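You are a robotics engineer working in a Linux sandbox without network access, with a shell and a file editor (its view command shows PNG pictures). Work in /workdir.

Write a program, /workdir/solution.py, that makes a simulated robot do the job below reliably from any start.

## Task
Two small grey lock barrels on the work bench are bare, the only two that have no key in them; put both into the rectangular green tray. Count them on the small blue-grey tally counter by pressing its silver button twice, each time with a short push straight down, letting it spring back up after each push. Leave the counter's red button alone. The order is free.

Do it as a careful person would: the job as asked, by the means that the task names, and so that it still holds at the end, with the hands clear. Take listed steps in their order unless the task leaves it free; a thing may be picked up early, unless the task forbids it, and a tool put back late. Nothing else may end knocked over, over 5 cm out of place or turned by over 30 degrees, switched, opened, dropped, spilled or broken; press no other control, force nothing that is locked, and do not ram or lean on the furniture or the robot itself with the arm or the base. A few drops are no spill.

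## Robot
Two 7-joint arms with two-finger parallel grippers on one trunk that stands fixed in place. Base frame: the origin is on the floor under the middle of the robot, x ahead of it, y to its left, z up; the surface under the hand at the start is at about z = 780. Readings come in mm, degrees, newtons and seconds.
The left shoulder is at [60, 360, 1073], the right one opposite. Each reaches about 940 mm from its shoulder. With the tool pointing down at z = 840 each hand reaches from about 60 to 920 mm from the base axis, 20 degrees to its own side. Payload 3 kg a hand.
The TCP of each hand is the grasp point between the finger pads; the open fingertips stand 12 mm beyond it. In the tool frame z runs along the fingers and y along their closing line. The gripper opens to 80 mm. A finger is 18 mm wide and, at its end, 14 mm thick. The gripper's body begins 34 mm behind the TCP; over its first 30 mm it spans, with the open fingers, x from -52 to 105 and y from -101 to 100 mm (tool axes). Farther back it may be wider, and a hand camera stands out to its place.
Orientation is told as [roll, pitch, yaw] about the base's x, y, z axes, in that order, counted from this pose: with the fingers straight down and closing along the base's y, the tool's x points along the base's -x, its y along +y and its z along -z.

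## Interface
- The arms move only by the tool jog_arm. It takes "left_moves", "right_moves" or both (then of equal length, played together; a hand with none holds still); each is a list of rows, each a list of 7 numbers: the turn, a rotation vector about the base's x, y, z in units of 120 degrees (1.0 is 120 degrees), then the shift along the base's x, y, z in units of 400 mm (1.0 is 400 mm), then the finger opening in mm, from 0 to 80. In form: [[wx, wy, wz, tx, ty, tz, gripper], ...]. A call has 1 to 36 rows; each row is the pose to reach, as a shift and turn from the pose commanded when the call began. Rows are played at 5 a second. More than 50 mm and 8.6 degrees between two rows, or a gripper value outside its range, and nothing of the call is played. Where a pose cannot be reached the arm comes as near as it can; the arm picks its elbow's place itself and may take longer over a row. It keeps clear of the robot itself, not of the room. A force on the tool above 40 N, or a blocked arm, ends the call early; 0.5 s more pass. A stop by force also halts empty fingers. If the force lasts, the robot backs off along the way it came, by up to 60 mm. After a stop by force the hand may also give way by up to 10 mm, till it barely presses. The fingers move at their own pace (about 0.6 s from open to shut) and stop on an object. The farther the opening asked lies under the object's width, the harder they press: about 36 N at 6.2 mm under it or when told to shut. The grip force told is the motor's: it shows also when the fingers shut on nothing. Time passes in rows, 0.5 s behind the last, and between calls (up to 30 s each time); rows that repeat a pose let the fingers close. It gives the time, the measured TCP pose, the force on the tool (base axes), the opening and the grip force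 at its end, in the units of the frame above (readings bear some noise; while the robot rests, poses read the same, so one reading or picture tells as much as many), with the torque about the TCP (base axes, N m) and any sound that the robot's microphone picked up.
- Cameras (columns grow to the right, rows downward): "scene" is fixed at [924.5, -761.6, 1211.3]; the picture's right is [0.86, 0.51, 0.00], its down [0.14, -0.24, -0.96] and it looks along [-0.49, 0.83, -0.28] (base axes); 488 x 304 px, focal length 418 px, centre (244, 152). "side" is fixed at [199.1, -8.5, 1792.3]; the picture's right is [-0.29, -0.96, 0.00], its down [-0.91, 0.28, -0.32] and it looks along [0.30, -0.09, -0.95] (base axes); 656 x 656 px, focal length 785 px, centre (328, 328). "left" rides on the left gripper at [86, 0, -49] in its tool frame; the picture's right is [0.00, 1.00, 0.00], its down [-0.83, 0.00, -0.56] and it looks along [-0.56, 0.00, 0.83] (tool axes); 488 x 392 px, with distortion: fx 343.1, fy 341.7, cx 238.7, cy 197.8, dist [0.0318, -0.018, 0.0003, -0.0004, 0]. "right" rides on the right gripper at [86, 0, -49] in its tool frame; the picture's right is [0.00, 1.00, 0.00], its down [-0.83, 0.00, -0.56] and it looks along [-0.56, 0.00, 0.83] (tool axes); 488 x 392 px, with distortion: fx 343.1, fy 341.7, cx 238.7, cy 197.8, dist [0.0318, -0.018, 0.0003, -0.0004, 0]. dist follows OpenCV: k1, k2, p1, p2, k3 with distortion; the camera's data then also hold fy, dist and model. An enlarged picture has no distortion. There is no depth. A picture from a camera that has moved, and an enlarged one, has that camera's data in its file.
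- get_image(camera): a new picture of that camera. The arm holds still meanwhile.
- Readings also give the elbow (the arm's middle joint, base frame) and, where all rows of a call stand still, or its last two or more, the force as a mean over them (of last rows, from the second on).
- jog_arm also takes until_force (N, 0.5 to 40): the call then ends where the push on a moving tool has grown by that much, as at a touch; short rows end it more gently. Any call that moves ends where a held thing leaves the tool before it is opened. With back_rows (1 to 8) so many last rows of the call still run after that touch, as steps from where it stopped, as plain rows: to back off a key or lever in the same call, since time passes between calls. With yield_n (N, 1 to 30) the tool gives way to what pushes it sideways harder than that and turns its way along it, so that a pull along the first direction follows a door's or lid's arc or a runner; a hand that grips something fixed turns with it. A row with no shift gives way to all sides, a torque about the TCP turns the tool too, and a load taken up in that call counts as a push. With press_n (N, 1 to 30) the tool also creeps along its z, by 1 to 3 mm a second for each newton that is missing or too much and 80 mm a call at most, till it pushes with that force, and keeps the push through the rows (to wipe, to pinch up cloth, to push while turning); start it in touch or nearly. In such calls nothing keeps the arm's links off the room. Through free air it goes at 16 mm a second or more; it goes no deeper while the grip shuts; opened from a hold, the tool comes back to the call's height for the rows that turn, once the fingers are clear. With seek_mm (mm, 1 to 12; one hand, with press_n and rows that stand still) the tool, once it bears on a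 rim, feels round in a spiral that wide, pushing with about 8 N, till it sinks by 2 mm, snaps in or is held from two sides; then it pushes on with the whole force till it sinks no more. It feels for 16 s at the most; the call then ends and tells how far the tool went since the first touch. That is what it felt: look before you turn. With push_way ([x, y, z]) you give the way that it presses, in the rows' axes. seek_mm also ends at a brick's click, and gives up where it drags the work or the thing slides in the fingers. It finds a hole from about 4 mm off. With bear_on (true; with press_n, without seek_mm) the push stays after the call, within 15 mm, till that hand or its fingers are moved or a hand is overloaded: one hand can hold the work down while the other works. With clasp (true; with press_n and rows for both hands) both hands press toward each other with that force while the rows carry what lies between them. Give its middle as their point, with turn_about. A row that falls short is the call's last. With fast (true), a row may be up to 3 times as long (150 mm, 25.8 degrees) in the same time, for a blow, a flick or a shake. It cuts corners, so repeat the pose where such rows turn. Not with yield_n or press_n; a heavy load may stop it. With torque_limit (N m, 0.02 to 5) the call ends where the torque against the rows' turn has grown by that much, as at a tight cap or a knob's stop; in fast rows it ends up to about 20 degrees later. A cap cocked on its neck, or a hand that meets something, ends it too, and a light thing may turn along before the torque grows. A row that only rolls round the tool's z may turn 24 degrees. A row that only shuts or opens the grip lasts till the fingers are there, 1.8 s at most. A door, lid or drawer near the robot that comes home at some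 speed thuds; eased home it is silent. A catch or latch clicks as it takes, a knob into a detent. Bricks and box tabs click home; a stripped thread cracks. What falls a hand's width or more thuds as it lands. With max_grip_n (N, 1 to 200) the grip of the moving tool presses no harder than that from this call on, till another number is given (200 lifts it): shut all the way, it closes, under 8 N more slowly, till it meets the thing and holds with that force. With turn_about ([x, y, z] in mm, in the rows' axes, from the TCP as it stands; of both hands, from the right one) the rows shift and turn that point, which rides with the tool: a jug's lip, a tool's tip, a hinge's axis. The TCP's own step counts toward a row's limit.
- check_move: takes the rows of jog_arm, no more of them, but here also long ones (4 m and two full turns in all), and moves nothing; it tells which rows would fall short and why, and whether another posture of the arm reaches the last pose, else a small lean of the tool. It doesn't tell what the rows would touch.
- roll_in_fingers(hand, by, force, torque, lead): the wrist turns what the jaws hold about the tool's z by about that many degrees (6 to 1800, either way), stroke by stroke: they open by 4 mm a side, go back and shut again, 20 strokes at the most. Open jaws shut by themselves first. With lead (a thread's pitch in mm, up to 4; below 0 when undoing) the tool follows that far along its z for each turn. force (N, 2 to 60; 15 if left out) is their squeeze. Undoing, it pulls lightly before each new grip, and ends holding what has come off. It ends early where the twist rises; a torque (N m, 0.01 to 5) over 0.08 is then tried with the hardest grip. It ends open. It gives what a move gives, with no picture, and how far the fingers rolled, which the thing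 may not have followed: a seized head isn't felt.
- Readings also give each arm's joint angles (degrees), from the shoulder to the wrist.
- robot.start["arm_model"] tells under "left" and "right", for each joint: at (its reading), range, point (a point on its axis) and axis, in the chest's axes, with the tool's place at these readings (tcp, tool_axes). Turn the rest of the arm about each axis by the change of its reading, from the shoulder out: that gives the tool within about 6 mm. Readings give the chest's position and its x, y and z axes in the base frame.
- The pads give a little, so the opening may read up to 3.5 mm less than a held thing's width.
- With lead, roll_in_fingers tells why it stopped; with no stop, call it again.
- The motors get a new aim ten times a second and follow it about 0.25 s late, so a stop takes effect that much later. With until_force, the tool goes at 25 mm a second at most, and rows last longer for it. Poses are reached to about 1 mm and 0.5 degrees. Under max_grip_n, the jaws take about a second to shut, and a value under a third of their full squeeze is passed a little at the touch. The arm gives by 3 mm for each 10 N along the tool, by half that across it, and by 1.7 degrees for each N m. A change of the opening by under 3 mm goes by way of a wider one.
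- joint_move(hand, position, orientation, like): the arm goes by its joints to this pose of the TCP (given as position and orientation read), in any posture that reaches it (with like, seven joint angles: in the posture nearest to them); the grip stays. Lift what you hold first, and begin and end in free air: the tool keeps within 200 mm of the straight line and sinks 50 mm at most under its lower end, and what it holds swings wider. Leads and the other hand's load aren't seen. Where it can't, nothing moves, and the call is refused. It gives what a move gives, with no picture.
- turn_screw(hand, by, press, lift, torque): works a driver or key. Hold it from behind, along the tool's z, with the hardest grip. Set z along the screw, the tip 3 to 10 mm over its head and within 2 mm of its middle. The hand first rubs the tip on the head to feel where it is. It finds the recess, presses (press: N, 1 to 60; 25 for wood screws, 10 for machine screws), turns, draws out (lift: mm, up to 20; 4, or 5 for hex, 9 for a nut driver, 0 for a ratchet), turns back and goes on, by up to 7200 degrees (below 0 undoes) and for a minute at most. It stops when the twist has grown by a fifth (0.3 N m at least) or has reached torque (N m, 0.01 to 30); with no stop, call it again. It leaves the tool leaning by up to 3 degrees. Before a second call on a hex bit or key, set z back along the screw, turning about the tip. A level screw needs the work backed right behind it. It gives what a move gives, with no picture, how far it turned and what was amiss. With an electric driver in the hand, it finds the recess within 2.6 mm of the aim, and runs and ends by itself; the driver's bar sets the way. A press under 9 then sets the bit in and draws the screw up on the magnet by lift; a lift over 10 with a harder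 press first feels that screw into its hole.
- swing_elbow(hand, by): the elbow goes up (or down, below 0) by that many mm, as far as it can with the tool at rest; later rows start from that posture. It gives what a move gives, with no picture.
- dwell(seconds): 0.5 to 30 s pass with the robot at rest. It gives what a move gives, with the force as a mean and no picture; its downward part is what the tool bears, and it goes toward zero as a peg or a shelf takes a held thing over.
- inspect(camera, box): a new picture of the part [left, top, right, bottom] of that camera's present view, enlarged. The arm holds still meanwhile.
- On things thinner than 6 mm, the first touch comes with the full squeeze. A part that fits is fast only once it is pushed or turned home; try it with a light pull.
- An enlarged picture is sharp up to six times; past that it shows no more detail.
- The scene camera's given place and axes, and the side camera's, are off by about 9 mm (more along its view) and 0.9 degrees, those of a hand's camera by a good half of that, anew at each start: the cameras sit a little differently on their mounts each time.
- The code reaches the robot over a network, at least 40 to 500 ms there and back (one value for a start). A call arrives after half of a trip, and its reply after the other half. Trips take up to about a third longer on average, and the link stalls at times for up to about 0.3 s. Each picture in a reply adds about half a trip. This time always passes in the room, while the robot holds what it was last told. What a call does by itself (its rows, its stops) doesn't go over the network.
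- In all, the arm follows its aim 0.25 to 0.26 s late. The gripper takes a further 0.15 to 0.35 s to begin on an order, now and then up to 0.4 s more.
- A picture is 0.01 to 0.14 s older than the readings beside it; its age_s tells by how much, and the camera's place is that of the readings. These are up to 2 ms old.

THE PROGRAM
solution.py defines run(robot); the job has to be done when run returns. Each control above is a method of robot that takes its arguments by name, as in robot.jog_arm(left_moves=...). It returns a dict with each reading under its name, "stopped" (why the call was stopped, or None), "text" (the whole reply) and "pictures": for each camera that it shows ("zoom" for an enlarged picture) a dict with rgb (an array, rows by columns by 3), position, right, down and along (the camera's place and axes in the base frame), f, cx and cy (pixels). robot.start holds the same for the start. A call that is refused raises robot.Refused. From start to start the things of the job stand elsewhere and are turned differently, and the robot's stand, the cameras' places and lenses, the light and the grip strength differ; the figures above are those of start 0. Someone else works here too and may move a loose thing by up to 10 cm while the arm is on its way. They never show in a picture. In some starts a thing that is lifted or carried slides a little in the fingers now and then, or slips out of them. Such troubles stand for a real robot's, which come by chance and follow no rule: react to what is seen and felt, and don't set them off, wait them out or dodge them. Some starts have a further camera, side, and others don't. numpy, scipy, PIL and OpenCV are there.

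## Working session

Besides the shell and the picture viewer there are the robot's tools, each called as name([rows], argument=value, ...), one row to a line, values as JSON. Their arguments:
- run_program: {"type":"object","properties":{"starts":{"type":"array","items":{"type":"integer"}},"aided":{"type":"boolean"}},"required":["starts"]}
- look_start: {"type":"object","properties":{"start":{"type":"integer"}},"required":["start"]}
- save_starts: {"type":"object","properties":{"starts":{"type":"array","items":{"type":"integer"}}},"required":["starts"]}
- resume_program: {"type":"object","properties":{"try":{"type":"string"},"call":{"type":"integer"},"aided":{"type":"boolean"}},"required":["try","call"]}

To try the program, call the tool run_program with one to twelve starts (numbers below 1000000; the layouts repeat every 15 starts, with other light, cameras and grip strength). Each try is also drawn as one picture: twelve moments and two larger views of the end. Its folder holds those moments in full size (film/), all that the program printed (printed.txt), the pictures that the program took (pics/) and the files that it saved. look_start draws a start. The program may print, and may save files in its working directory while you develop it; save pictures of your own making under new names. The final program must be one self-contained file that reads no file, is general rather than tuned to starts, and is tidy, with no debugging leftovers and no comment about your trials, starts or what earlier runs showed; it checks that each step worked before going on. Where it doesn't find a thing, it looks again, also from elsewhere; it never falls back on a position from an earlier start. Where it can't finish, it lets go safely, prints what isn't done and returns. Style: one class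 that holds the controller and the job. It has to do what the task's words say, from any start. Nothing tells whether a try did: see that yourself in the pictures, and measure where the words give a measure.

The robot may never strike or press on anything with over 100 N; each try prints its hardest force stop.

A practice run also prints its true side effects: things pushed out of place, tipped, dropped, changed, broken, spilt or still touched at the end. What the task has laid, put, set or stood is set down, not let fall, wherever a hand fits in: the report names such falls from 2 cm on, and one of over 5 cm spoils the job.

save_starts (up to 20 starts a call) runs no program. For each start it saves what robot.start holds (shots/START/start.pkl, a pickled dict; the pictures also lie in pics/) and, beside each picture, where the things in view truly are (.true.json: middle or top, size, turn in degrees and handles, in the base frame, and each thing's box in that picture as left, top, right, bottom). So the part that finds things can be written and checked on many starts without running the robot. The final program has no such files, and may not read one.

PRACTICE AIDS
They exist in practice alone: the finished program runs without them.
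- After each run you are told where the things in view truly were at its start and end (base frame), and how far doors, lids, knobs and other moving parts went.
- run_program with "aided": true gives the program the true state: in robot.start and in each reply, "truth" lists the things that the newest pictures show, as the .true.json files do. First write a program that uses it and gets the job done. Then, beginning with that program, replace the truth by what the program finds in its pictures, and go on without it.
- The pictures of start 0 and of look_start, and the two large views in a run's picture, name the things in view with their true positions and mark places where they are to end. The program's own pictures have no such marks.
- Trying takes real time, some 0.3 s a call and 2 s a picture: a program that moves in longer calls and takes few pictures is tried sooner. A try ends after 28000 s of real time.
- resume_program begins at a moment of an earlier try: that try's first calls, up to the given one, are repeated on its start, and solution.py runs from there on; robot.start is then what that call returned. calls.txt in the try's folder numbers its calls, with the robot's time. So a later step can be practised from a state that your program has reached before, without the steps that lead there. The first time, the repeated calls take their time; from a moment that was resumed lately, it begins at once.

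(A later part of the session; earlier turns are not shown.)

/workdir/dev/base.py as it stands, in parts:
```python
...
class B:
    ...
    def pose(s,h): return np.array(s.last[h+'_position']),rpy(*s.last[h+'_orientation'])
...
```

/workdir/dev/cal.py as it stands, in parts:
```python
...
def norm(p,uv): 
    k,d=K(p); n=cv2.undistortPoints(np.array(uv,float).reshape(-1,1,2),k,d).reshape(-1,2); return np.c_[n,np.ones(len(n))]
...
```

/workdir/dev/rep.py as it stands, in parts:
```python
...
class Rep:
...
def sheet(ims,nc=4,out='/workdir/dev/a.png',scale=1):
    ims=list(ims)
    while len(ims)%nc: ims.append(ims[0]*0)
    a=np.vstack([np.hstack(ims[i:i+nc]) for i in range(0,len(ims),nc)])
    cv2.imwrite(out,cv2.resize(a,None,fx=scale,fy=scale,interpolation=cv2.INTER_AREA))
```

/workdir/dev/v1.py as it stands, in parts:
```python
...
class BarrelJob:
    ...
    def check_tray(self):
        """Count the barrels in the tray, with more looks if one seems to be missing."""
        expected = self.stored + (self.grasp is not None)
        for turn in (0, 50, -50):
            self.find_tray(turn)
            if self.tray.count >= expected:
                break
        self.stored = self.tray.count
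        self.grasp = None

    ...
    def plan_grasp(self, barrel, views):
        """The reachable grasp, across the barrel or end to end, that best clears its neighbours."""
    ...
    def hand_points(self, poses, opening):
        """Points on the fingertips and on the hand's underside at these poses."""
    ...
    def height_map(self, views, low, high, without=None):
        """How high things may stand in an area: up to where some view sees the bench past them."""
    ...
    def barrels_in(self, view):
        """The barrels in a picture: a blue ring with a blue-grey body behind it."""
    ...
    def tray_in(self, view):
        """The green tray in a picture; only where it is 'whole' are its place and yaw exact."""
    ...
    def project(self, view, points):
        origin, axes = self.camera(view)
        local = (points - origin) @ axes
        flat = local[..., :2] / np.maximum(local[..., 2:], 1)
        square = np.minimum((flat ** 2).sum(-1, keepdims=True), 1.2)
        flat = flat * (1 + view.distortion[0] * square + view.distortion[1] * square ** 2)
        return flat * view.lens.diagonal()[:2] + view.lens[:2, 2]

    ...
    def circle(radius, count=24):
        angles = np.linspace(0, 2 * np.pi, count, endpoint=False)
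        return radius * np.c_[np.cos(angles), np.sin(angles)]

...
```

View /workdir/dev/a.png

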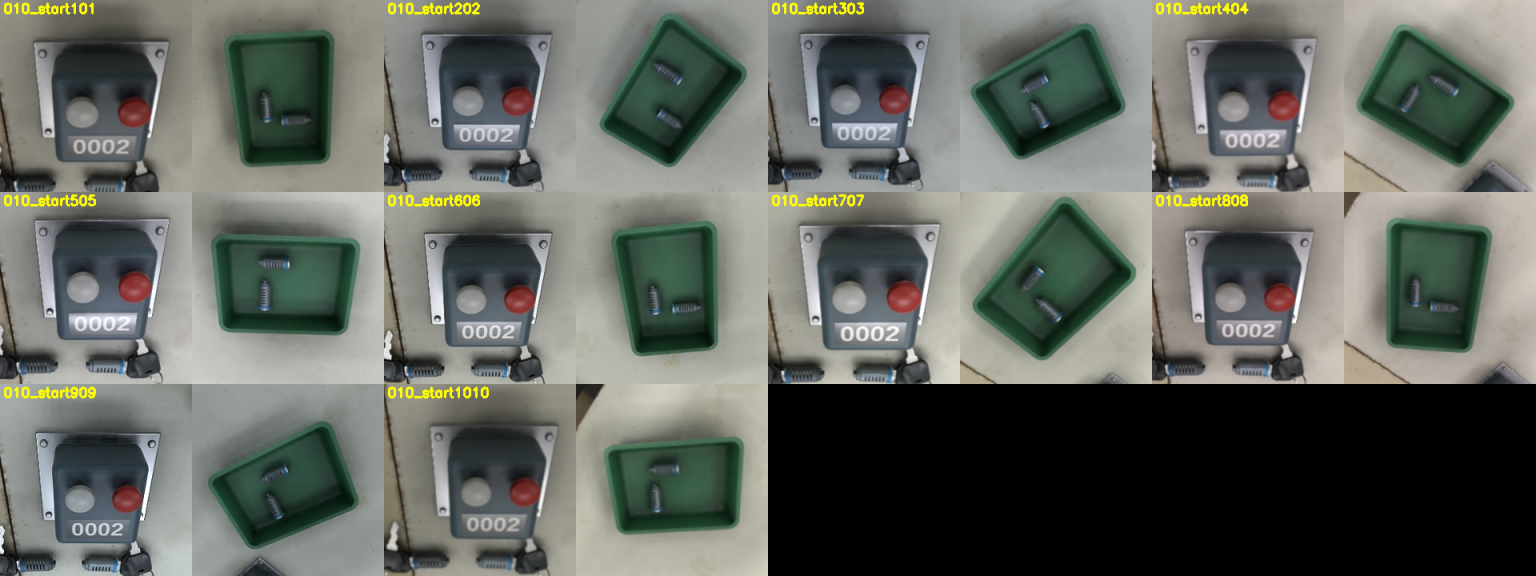

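View /workdir/dev/b.png

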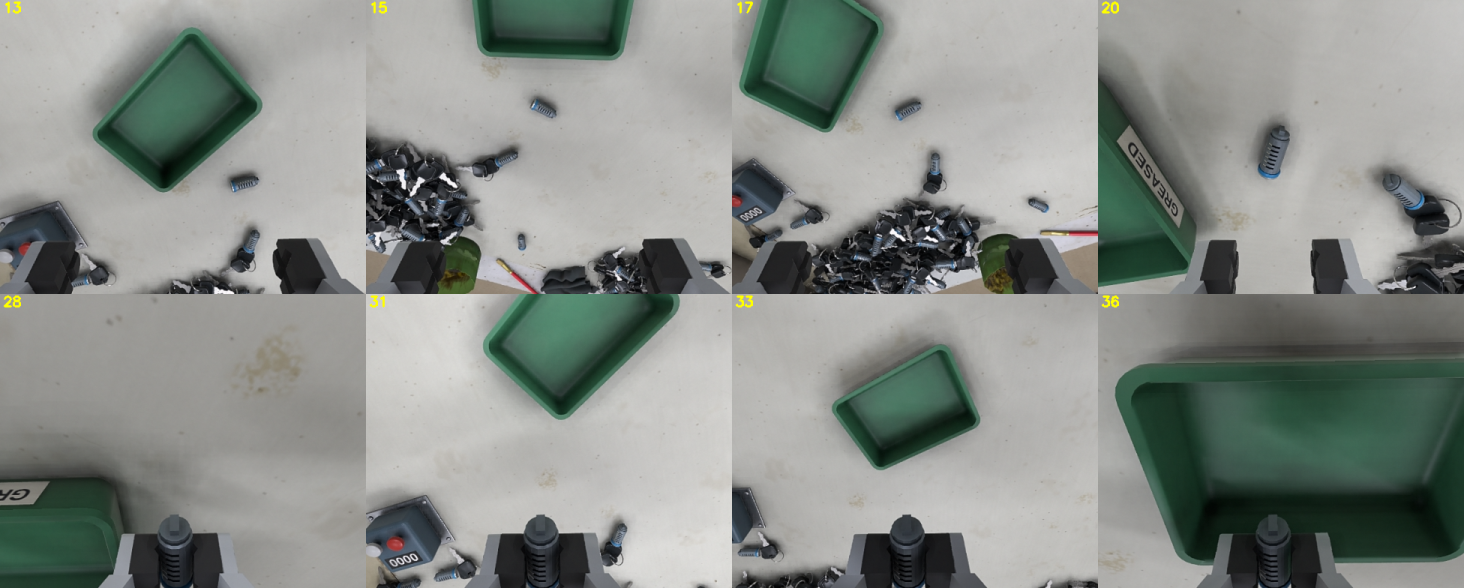

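```bash
cd /workdir && cat > dev/hm.py <<'E'
import sys; sys.path.insert(0,'/workdir/dev')
from rep import *
ims=[]
for r in sys.argv[1:]:
    R=Rep(r); J=R.J; J.hand='left'
    ex=[i for i in R.pics if 'examine' in R.L[i][0]]
    J.tray=J.tray_in(R.v([i for i in R.pics if 'find_tray' in R.L[i][0]][0]))
    for ids in (ex[:2],ex[-2:]):
        vs=[R.v(i) for i in ids]; bs=[max((b for b in J.barrels_in(v) if b.keyless),key=lambda b:-np.linalg.norm(J.project(v,b.centre)-[240,140])) for v in vs]
        b=NS(centre=np.mean([x.centre for x in bs],0),yaw=bs[1].yaw); J.hand='left'
        J.views=[R.v(i) for i in R.pics if i<=ids[1]]
        H=J.height_map(vs,b.centre[:2]-160,b.centre[:2]+160,b); t0=time.time(); G=J.plan_grasp(b,vs)
        im=cv2.applyColorMap(np.clip(H.cells*2,0,255).astype(np.uint8),cv2.COLORMAP_JET); im=cv2.resize(im,None,fx=5,fy=5,interpolation=0)
        P=J.hand_points([G.pose],G.opening)
        for p in np.r_[P.fingers,P.body]: cv2.circle(im,tuple(((p[:2]-H.low)/4*5+2).astype(int)[::-1]),2,(255,255,255),-1)
        im=im[:400,:400][::-1,::-1].copy(); cv2.putText(im,f'{r} p{G.pose[4]:.0f} y{G.pose[5]:.0f} c{G.cost:.1f}',(4,16),0,.55,(255,255,255),2); ims.append(im)
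sheet(ims,4)
E
python3 dev/hm.py 009_start10 010_start202 010_start505 010_start303; python3 - <<'E'
import sys; sys.path.insert(0,'/workdir/dev')
from rep import *
R=Rep('009_start10'); seen={}
for i,(t,k,l) in enumerate(R.L):
    for x in l.get('truth',[]):
        if 700<x['centre'][0] and -10<x['centre'][1]<300 and x['name'] not in('lock set','key pair'): seen.setdefault((x['name'],tuple(x['centre']),tuple(x.get('size',()))),[]).append(i)
for k,v in seen.items(): print(k,v[0],v[-1])
E
```

```text
('lock barrel', (834.0, 133.0, 786.0), (14.0, 14.0, 33.0)) 0 47
('grease pot', (914.0, 39.0, 814.0), (89.0, 87.0, 68.0)) 40 49
('grease brush', (981.0, 228.0, 784.0), (261.0, 11.0, 8.0)) 42 49
('rag', (922.0, 283.0, 789.0), ()) 43 49
('lock barrel', (833.0, 135.0, 787.0), (14.0, 14.0, 33.0)) 48 48
('lock barrel', (832.0, 135.0, 836.0), (14.0, 14.0, 33.0)) 49 49
```

View /workdir/dev/a.png

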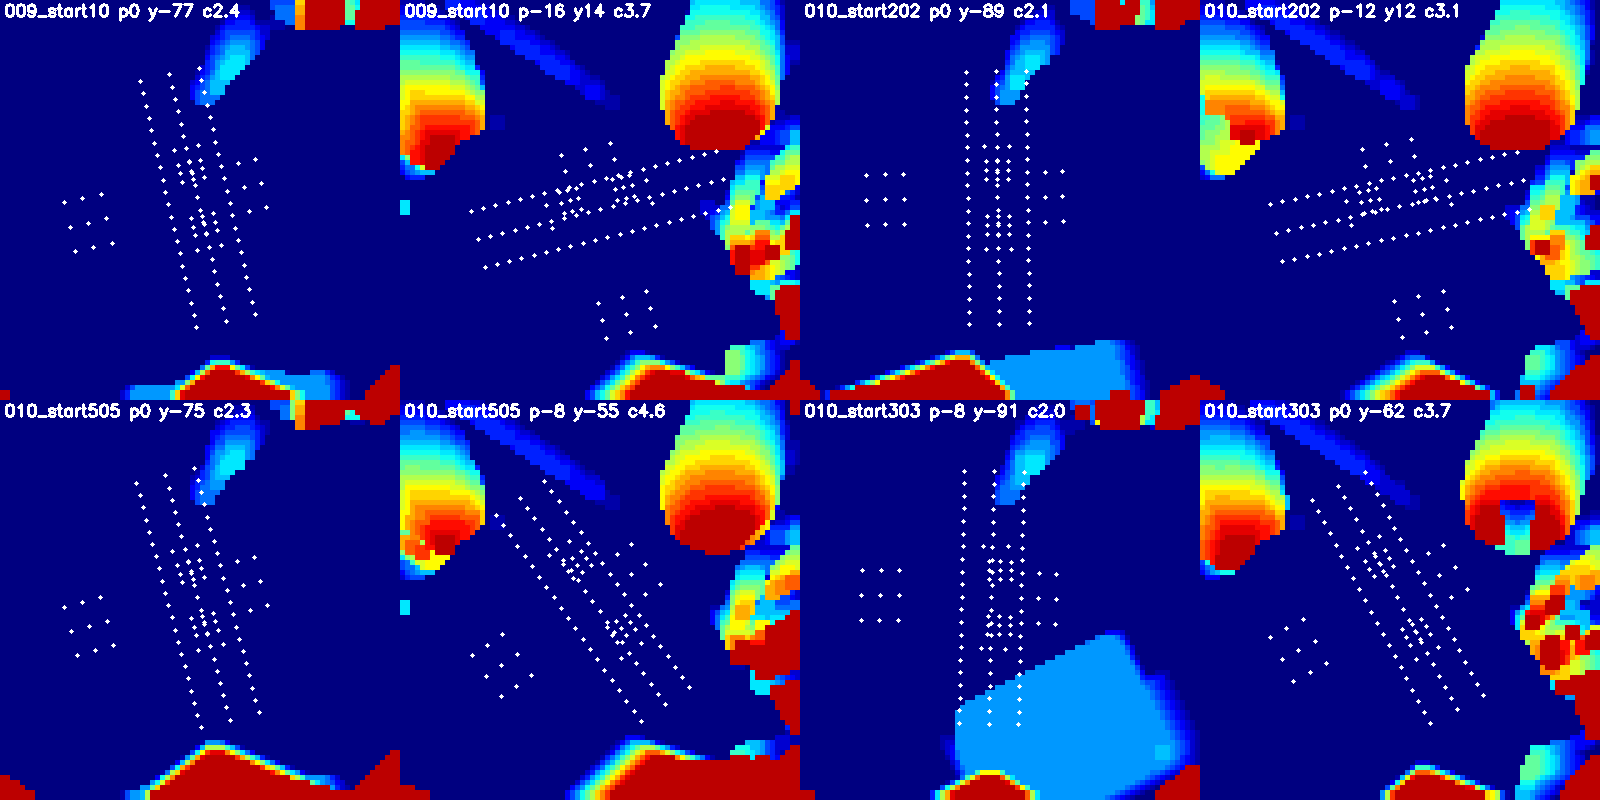

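```bash
cd /workdir && wc -l main.py && sed -n 1,430p main.py
```

```text
861 main.py
"""Put the two bare lock barrels into the green tray and count them on the tally counter.

Lengths are in mm and angles in degrees, in the robot's base frame. A pose is
[x, y, z, roll, pitch, yaw] of a hand's TCP. Everything is found with the hand
cameras, each of which is first calibrated on the specks of the bench top.
"""

import itertools
from types import SimpleNamespace

import cv2
import numpy as np
from scipy import ndimage
from scipy.optimize import least_squares
from scipy.spatial import KDTree
from scipy.spatial.transform import Rotation

# The robot.
SIDE = {"left": 1, "right": -1}
SHOULDER = np.array([60.0, 360.0, 1073.0])
ARM_LENGTH, WRIST_OFFSET, HAND_LENGTH = 713.0, 88.0, 207.0
YAW_RANGE = {"left": (-175, 65), "right": (-65, 175)}
TOOL_DOWN = np.diag([-1.0, 1.0, -1.0])
CAMERA_PLACE = np.array([86.0, 0.0, -49.0])
CAMERA_AXIS = np.array([-0.56, 0.0, 0.83])
LINE_OF_SIGHT = np.array([-0.42, 0.0, 0.91])  # to the middle of what the fingers leave free
TIP, FINGER_WIDTH, FINGER_THICKNESS, BODY_START = 12.0, 18.0, 14.0, 34.0
MAX_ROWS = 36

# The things of the job.
BENCH_HEIGHT = 780.0
BARREL_COUNT = 2
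BARREL_LENGTH, BARREL_WIDTH = 33.0, 14.0
TRAY_SIZE, TRAY_BASE_SIZE, TRAY_FLOOR_SIZE = np.array([[144.0, 104], [128, 88], [120, 80]])
TRAY_HEIGHT, TRAY_FLOOR_HEIGHT, TRAY_CORNER = 35.0, 4.0, 10.0
BUTTON_HEIGHT, BUTTON_DOME, BUTTON_STROKE = 50.0, 3.5, 6.0

# Heights of the TCP over the bench, and ways to look at it.
CARRY_HEIGHT, HOVER_HEIGHT, TRAVEL_HEIGHT, PARK_HEIGHT = 59.0, 85.0, 125.0, 570.0
CALIBRATION_VIEWS = [(460, 0, 395, 0, 25, 0), (480, 80, 265, 0, 0, -40),
                     (450, 0, 185, 0, -8, 0), (480, -80, 265, 0, 0, 40)]
SEARCH_PLACES = [(450, 0), (720, 50), (480, -230), (700, -200), (480, 260), (720, 320), (480, 500)]
MAP_CELL = 4.0
ATTEMPTS = 10


class BarrelJob:
    """The controller and the job. A step that goes wrong raises RuntimeError."""

    def __init__(self, robot):
        self.robot = robot
        self.reading = robot.start
        self.hand = None
        self.pose = {hand: self.measured_pose(hand, 0.0) for hand in SIDE}
        self.opening = {hand: 80.0 for hand in SIDE}
        self.mount = {hand: np.zeros(6) for hand in SIDE}
        self.white = {}
        self.calibrated = set()
        self.bench = BENCH_HEIGHT
        self.views = []
        self.leads = []
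        self.tray = None
        self.grasp = None
        self.failed_grasps = []
        self.stored = 0
        self.counted = 0

    # ------------------------------------------------------------------ the job

    def run(self):
        for step in (self.fill_tray, self.set_down, self.count_barrels,
                     self.fill_tray, self.set_down, self.withdraw):
            try:
                step()
            except (RuntimeError, self.robot.Refused) as trouble:
                print(f"Could not {step.__name__.replace('_', ' ')}: {trouble}")
        done = self.stored == self.counted == BARREL_COUNT
        print(f"{'Done' if done else 'Not done'}: {self.stored} of {BARREL_COUNT} barrels "
              f"in the tray, {self.counted} of {BARREL_COUNT} counted.")

    def fill_tray(self):
        """Fetch barrels until all of them are seen in the tray."""
        for _ in range(ATTEMPTS):
            try:
                self.work_with(self.hand or "left")
                if not self.holding():
                    self.check_tray()
                    if self.stored >= BARREL_COUNT:
                        return
                    self.pick_barrel()
                self.place_barrel()
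            except RuntimeError as trouble:
                print(f"Trying again: {trouble}")
        raise RuntimeError("the barrels are not all in the tray")

    def check_tray(self):
        """Count the barrels in the tray, with more looks if one seems to be missing."""
        expected = self.stored + (self.grasp is not None)
        for turn in (0, 50, -50):
            self.find_tray(turn)
            if self.tray.count >= expected:
                break
        self.stored = self.tray.count
        self.grasp = None

    def pick_barrel(self):
        barrel, views = self.find_loose_barrel()
        grasp = self.plan_grasp(barrel, views)
        self.work_with(grasp.hand)
        self.travel(self.at_height(grasp.pose, HOVER_HEIGHT), grasp.opening)
        seen = self.nearest(self.barrels_in(self.look()), barrel.centre, 10)
        if seen is None or abs(self.wrap(seen.yaw - barrel.yaw)) > 20:
            raise RuntimeError("the barrel no longer lies as it did")
        closing = self.axes(grasp.pose)[:, 1]
        grasp.pose[:3] += closing * (closing @ (seen.centre - barrel.centre))

        self.move(self.shifted(grasp.pose, 45), step=25)
        gap = self.feel_down(grasp.pose)
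        if gap > 5:
            self.failed_grasps.append(grasp.pose)
            raise RuntimeError(f"the hand met something {gap:.0f} mm above the barrel's place")
        self.move(self.shifted(self.pose[self.hand], 1))
        width = self.grip(0)
        if abs(width - grasp.width) > 5:
            self.failed_grasps.append(grasp.pose)
            self.grip(grasp.opening)
            raise RuntimeError(f"the fingers shut to {width:.0f} mm, which is not the barrel")
        self.grasp = grasp
        self.leads.pop(0)

    def place_barrel(self):
        spot = self.plan_spot()
        for pose in self.plan_route(spot):
            self.carry(pose)
        if not (self.tray.confirmed or self.tray_unmoved(self.look())):
            supposed = self.tray
            self.find_tray()
            self.tray.confirmed = np.linalg.norm(self.tray.centre - supposed.centre) < 4
            raise RuntimeError("the tray did not look as it should from close by")
        gap = self.feel_down(spot)
        self.confirm_hold()
        if gap > 16 + self.grasp.hang:
            self.find_tray()
            raise RuntimeError(f"the hand met something {gap:.0f} mm above the tray's floor")
        self.grip(self.grasp.width + 7)

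    def count_barrels(self):
        """Press the silver button once for each barrel, checking that every press counts."""
        counter = self.find_counter()
        self.work_with("left" if counter.red[1] > 0 else "right")
        depth = BUTTON_STROKE + 1
        top = None
        for _ in range(BARREL_COUNT + 5):
            if top is None:
                top, counter = self.locate_button(counter)
                self.travel(self.shifted(top, 70), 0)
                view = self.look()
            seen = self.counter_in(view)
            if seen is None or np.linalg.norm((seen.red - counter.red)[:2]) > 6:
                print("Trying again: the counter is not where it was")
                top = None
                continue
            self.move(self.shifted(top, 6), step=25)
            clicked = self.push(6 + depth)
            self.move(self.shifted(top, 70))
            before, view = view, self.look()
            if clicked or self.display_changed(before, view, counter):
                self.counted += 1
            else:
                print("Trying again: the press did not count")
                depth += 1.5
                top = None
            if self.counted == BARREL_COUNT:
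                return
        raise RuntimeError("the counter does not count")

    def set_down(self):
        """Put a barrel that is still held back where it was picked up."""
        if self.holding():
            self.travel(self.at_height(self.grasp.pose, CARRY_HEIGHT))
            self.feel_down(self.grasp.pose)
            self.grip(self.grasp.opening)

    # ---------------------------------------------------------------- searching

    def work_with(self, hand):
        """Park the other hand, bring this one over the bench and calibrate its camera."""
        if hand == self.hand and hand in self.calibrated:
            return
        if self.hand is not None:
            self.withdraw()
        self.hand = "right" if hand == "left" else "left"
        self.move(self.at_height(self.pose[self.hand], PARK_HEIGHT))
        self.move([400, 400 * SIDE[self.hand], self.bench + PARK_HEIGHT, 0, 0, 0])
        self.hand = hand
        self.move([450, 100 * SIDE[hand], self.pose[hand][2], 0, 0, 0], 80)
        if hand not in self.calibrated:
            self.calibrate([self.look_from(self.at_height(pose, pose[2]))
                            for pose in CALIBRATION_VIEWS])
            self.calibrated.add(hand)

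    def find_tray(self, turn=0):
        """Get the whole tray into a close picture, and note its place and what lies in it."""
        known = [self.tray] if self.tray else filter(None, map(self.tray_in, self.views))
        places = [tray.centre for tray in known][:1]
        for tray in self.search(self.tray_in, places, 280, turn):
            for _ in range(3):
                if tray.whole and tray.range < 380:
                    tray.taken, tray.count = self.contents_of(tray, self.views[-1])
                    self.tray = tray
                    return
                tray = self.tray_in(self.look_at(tray.centre, 320, 5, turn=turn))
                if tray is None:
                    break
        raise RuntimeError("the green tray is not to be seen")

    def find_loose_barrel(self):
        """A bare barrel outside the tray, and two close pictures that both show it."""
        def loose(view):
            return [b for b in self.barrels_in(view) if b.keyless and not self.in_tray(b.centre)]

        def examine(place):
            first = self.look_at(place, 320, turn=30)
            barrel = self.nearest(loose(first), place, 170)
            second = self.look_at(barrel.centre if barrel else place, 320, turn=-30)
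            barrel = self.nearest(loose(second), place, 170) or barrel
            if barrel is None:
                return None
            views = [first, second]
            seen = [self.nearest(loose(view), barrel.centre, 8) for view in views]
            if not all(seen):
                views = [self.look_at(barrel.centre, 280, turn=turn) for turn in (-55, 0, 55)]
                seen = [self.nearest(loose(view), barrel.centre, 15) for view in views]
            seen = [b for b in seen if b]
            if not seen:
                return None
            turns = [self.wrap(b.yaw - seen[-1].yaw) for b in seen]
            barrel = SimpleNamespace(centre=np.median([b.centre for b in seen], axis=0),
                                     yaw=seen[-1].yaw + np.median(turns))
            self.leads = [barrel.centre] + [p for p in self.leads[1:]
                                            if np.linalg.norm(p - barrel.centre) > 15]
            return barrel, views

        def note(barrels):
            for barrel in sorted(barrels, key=lambda b: -b.score):
                if all(np.linalg.norm(barrel.centre - lead) > 15 for lead in self.leads):
                    self.leads.append(barrel.centre)

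        earlier = [b for view in self.views for b in loose(view)] if not self.stored else []
        for barrels in itertools.chain([earlier], self.search(loose)):
            note(barrels)
            while self.leads:
                found = examine(self.leads[0])
                if found:
                    return found
                self.leads.pop(0)
        raise RuntimeError("no bare barrel is to be seen")

    def find_counter(self):
        earlier = filter(None, map(self.counter_in, reversed(self.views)))
        for counter in itertools.chain(earlier, self.search(self.counter_in)):
            return counter
        raise RuntimeError("the counter is not to be seen")

    def locate_button(self, guess):
        """The pose that just touches the silver button, from two close views of the counter."""
        for turn, sideways in ((0, 0), (25, 20), (-25, -20)):
            aside = self.buttons_in(self.look_at(guess.red, 230, -15, turn=turn))
            if aside is None:
                continue
            self.travel([*aside.silver + [10, sideways, 85], 0, 0, 0], 0)
            above = self.buttons_in(self.look())
            if above is None:
                continue
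            silver, miss = self.intersect([(seen.eye, seen.silver) for seen in (aside, above)])
            red, _ = self.intersect([(seen.eye, seen.red) for seen in (aside, above)])
            if miss < 3 and abs(silver[2] - red[2]) < 4:
                away = (silver - red)[:2] / np.linalg.norm((silver - red)[:2])
                height = (silver[2] + red[2]) / 2 + BUTTON_DOME + TIP
                above.silver, above.red = silver, red
                return np.array([*silver[:2] + 3 * away, height, 0, 0, 0]), above
        raise RuntimeError("the silver button cannot be made out")

    def search(self, finder, first_places=(), first_distance=None, first_turn=0):
        """Yield what the finder makes out at the given places, then all over the bench."""
        looks = [(place, first_distance, first_turn) for place in first_places]
        looks += [(place, 450, 0) for place in first_places]
        looks += [(place, 430, turn) for turn in (0, 45, -45) for place in SEARCH_PLACES]
        for place, distance, turn in looks:
            found = finder(self.look_at(place, distance, 10, turn=turn))
            if found:
                yield found

    # ----------------------------------------------------------------- planning

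    def plan_grasp(self, barrel, views):
        """The reachable grasp, across the barrel or end to end, that best clears its neighbours."""
        heights = self.height_map(views, barrel.centre[:2] - 160, barrel.centre[:2] + 160, barrel)
        ways = [(skew, BARREL_WIDTH, 30, 20, abs(skew) / 10) for skew in (0, -15, 15)]
        ways.append((90, BARREL_LENGTH, 48, 32, 3))
        grasps = []
        for hand, (skew, width, opening, max_pitch, cost) in itertools.product(SIDE, ways):
            low, high = YAW_RANGE[hand]
            yaws = np.arange(low + (barrel.yaw + skew - low) % 180, high, 180)
            for yaw, pitch in itertools.product(yaws, range(-max_pitch, max_pitch + 1, 4)):
                pose = self.grasp_pose(barrel, pitch, yaw)
                points = self.hand_points([pose], opening)
                if not self.in_reach(hand, pose) or points.body[:, 2].min() < self.bench + 6:
                    continue
                failures = sum(np.linalg.norm(pose - failed) < 18 for failed in self.failed_grasps)
                total = (cost + abs(pitch) / 8 + abs(yaw) / 90 + 20 * (hand != self.hand)
                         + 15 * failures + self.intrusion(heights, points.fingers, 0)
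                         + self.intrusion(heights, points.body, 8))
                hang = BARREL_LENGTH / 2 * abs(np.sin(np.radians(pitch))) * (width == BARREL_WIDTH)
                grasps.append(SimpleNamespace(hand=hand, pose=pose, width=width, opening=opening,
                                              hang=hang, cost=total))
        if not grasps:
            raise RuntimeError("the barrel is out of reach")
        return min(grasps, key=lambda grasp: grasp.cost)

    def grasp_pose(self, barrel, pitch, yaw):
        """The pose whose fingertips touch the bench with the barrel between the pads."""
        axes = self.axes([0, 0, 0, 0, pitch, yaw])
        position = barrel.centre - axes @ [-0.12 * pitch, 0, TIP - 4]
        height = self.bench - TIP * axes[2, 2] + FINGER_WIDTH / 2 * abs(axes[2, 0])
        return np.array([*position[:2], height, 0, pitch, yaw])

    def plan_spot(self):
        """The pose that lays the barrel in the tray, clear of its walls and of the other barrel."""
        reach = self.grasp.width / 2 + 4 + FINGER_THICKNESS + 4
        outline = self.grid(np.linspace(-reach, reach, 15), [-FINGER_WIDTH / 2, 0, FINGER_WIDTH / 2])
        if self.grasp.width == BARREL_WIDTH:
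            outline = np.vstack([outline, self.grid([-7, 7], [-BARREL_LENGTH / 2, BARREL_LENGTH / 2])])
        low, high = YAW_RANGE[self.hand]
        yaws = np.arange(low + (self.tray.yaw + 90 - low) % 180, high, 180)
        yaw = min(yaws, key=lambda yaw: abs(yaw - self.pose[self.hand][5]))
        taken = KDTree(self.tray.taken) if self.tray.count else None
        spots = []
        for offset in self.grid(np.arange(-36, 37, 2), np.arange(-24, 25, 2)):
            room = (TRAY_FLOOR_SIZE / 2 - abs(outline + offset)).min()
            if taken is not None:
                merit = min(room, taken.query(outline + offset)[0].min())
            else:
                # The first barrel goes toward a corner, to leave room for the second.
                merit = min(room, 6) + abs(offset) @ [0.01, 0.03]
            centre = self.placed(offset, self.tray.centre, self.tray.yaw)
            pose = np.array([*centre[:2], self.bench + TRAY_FLOOR_HEIGHT + TIP, 0, 0, yaw])
            if self.in_reach(self.hand, pose):
                spots.append((merit, pose))
        if not spots:
            raise RuntimeError("the tray is out of reach")
        return max(spots, key=lambda spot: spot[0])[1]

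    def plan_route(self, spot):
        """Poses that carry the barrel low, over bare bench where it can, to above the spot."""
        start = self.pose[self.hand]
        goal = self.at_height(spot, CARRY_HEIGHT + self.grasp.hang)
        corners = np.array([start[:2], goal[:2]])
        heights = self.height_map(self.views[-14:], corners.min(0) - 260, corners.max(0) + 260)
        routes = []
        for dx, dy, lift in itertools.product((0, -60, 60), (0, -60, 60, -120, 120), (0, 30, 60)):
            end = self.shifted(goal, lift)
            begin = self.shifted(start, max(0, end[2] - start[2]))
            via = (begin + end) / 2 + [dx, dy, 0, 0, 0, 0]
            via[2] = max(begin[2], end[2])
            poses = np.vstack([np.linspace(begin, via, 20), np.linspace(via, end, 20)])
            if not all(self.in_reach(self.hand, pose, 3) for pose in poses):
                continue
            points = self.hand_points(poses, self.grasp.width)
            clutter = np.mean(self.height_at(heights, points.fingers) > 0)
            cost = (np.hypot(dx, dy) / 60 + lift / 3 + 40 * clutter
                    + self.intrusion(heights, points.fingers, 8)
                    + self.intrusion(heights, points.body, 0) / 2)
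            routes.append((cost, [begin, via, end, goal]))
        if not routes:
            raise RuntimeError("there is no way to the tray within reach")
        return min(routes, key=lambda route: route[0])[1]

    def hand_points(self, poses, opening):
        """Points on the fingertips and on the hand's underside at these poses."""
        def slab(xs, ys, z):
            flat = self.grid(xs, ys)
            return np.c_[flat, np.full(len(flat), z)]

        pads = opening / 2 + np.array([0, 0.5, 1]) * FINGER_THICKNESS
        fingers = slab(np.linspace(-0.5, 0.5, 3) * FINGER_WIDTH, np.r_[-pads, pads], TIP)
        body = np.vstack([slab([-10, 10], [-pads[2] - 12, pads[2] + 12], -TIP - 6),
                          slab([-24, 0, 24], np.linspace(-101, 101, 21), -BODY_START),
                          slab([-52, -38, 75, 90, 105], [-20, 0, 20], -BODY_START)])
        return SimpleNamespace(**{
            name: np.vstack([pose[:3] + part @ self.axes(pose).T for pose in poses])
            for name, part in (("fingers", fingers), ("body", body))})

    def height_map(self, views, low, high, without=None):
        """How high things may stand in an area: up to where some view sees the bench past them."""
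        xs, ys = (np.arange(a, b, MAP_CELL) for a, b in zip(low, high))
        cells = self.grid(xs, ys)
        heights = np.zeros(len(cells))
        covered = np.arange(len(cells))
        for level in np.arange(0, 120, 5):
            points = np.c_[cells[covered], np.full(len(covered), self.bench + level)]
            free = np.zeros(len(covered), bool)
            for view in views:
                passable = view.bare | view.tray if level >= TRAY_HEIGHT else view.bare
                free |= self.sample(view, passable, points) > 0.5
            covered = covered[~free]
            heights[covered] = level + 5
        if without is not None:
            heights[self.distance_to_axis(without, cells) < BARREL_WIDTH] = 0
        return SimpleNamespace(low=low, cells=ndimage.maximum_filter(heights.reshape(len(xs), -1), 3))

    @staticmethod
    def height_at(heights, points):
        index = (points[:, :2] - heights.low) / MAP_CELL
        return ndimage.map_coordinates(heights.cells, index.T, order=0, mode="nearest")

    def intrusion(self, heights, points, margin):
        """A cost for how far, and how many, points come within the margin of a thing's top."""
        tops = self.height_at(heights, points)
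        depth = np.clip(tops + margin - (points[:, 2] - self.bench), 0, 30) * (tops > 0)
        return depth.max() / 2 + 4 * depth.mean()

    def in_reach(self, hand, pose, slack=0):
        along = self.axes(pose)[:, 2]
        span = pose[:3] - HAND_LENGTH * along - SHOULDER * [1, SIDE[hand], 1]
        axial = span @ along
        radial = np.linalg.norm(span - axial * along) - WRIST_OFFSET
        return np.hypot(axial, radial) < ARM_LENGTH + slack

    # --------------------------------------------------------------- perception
```

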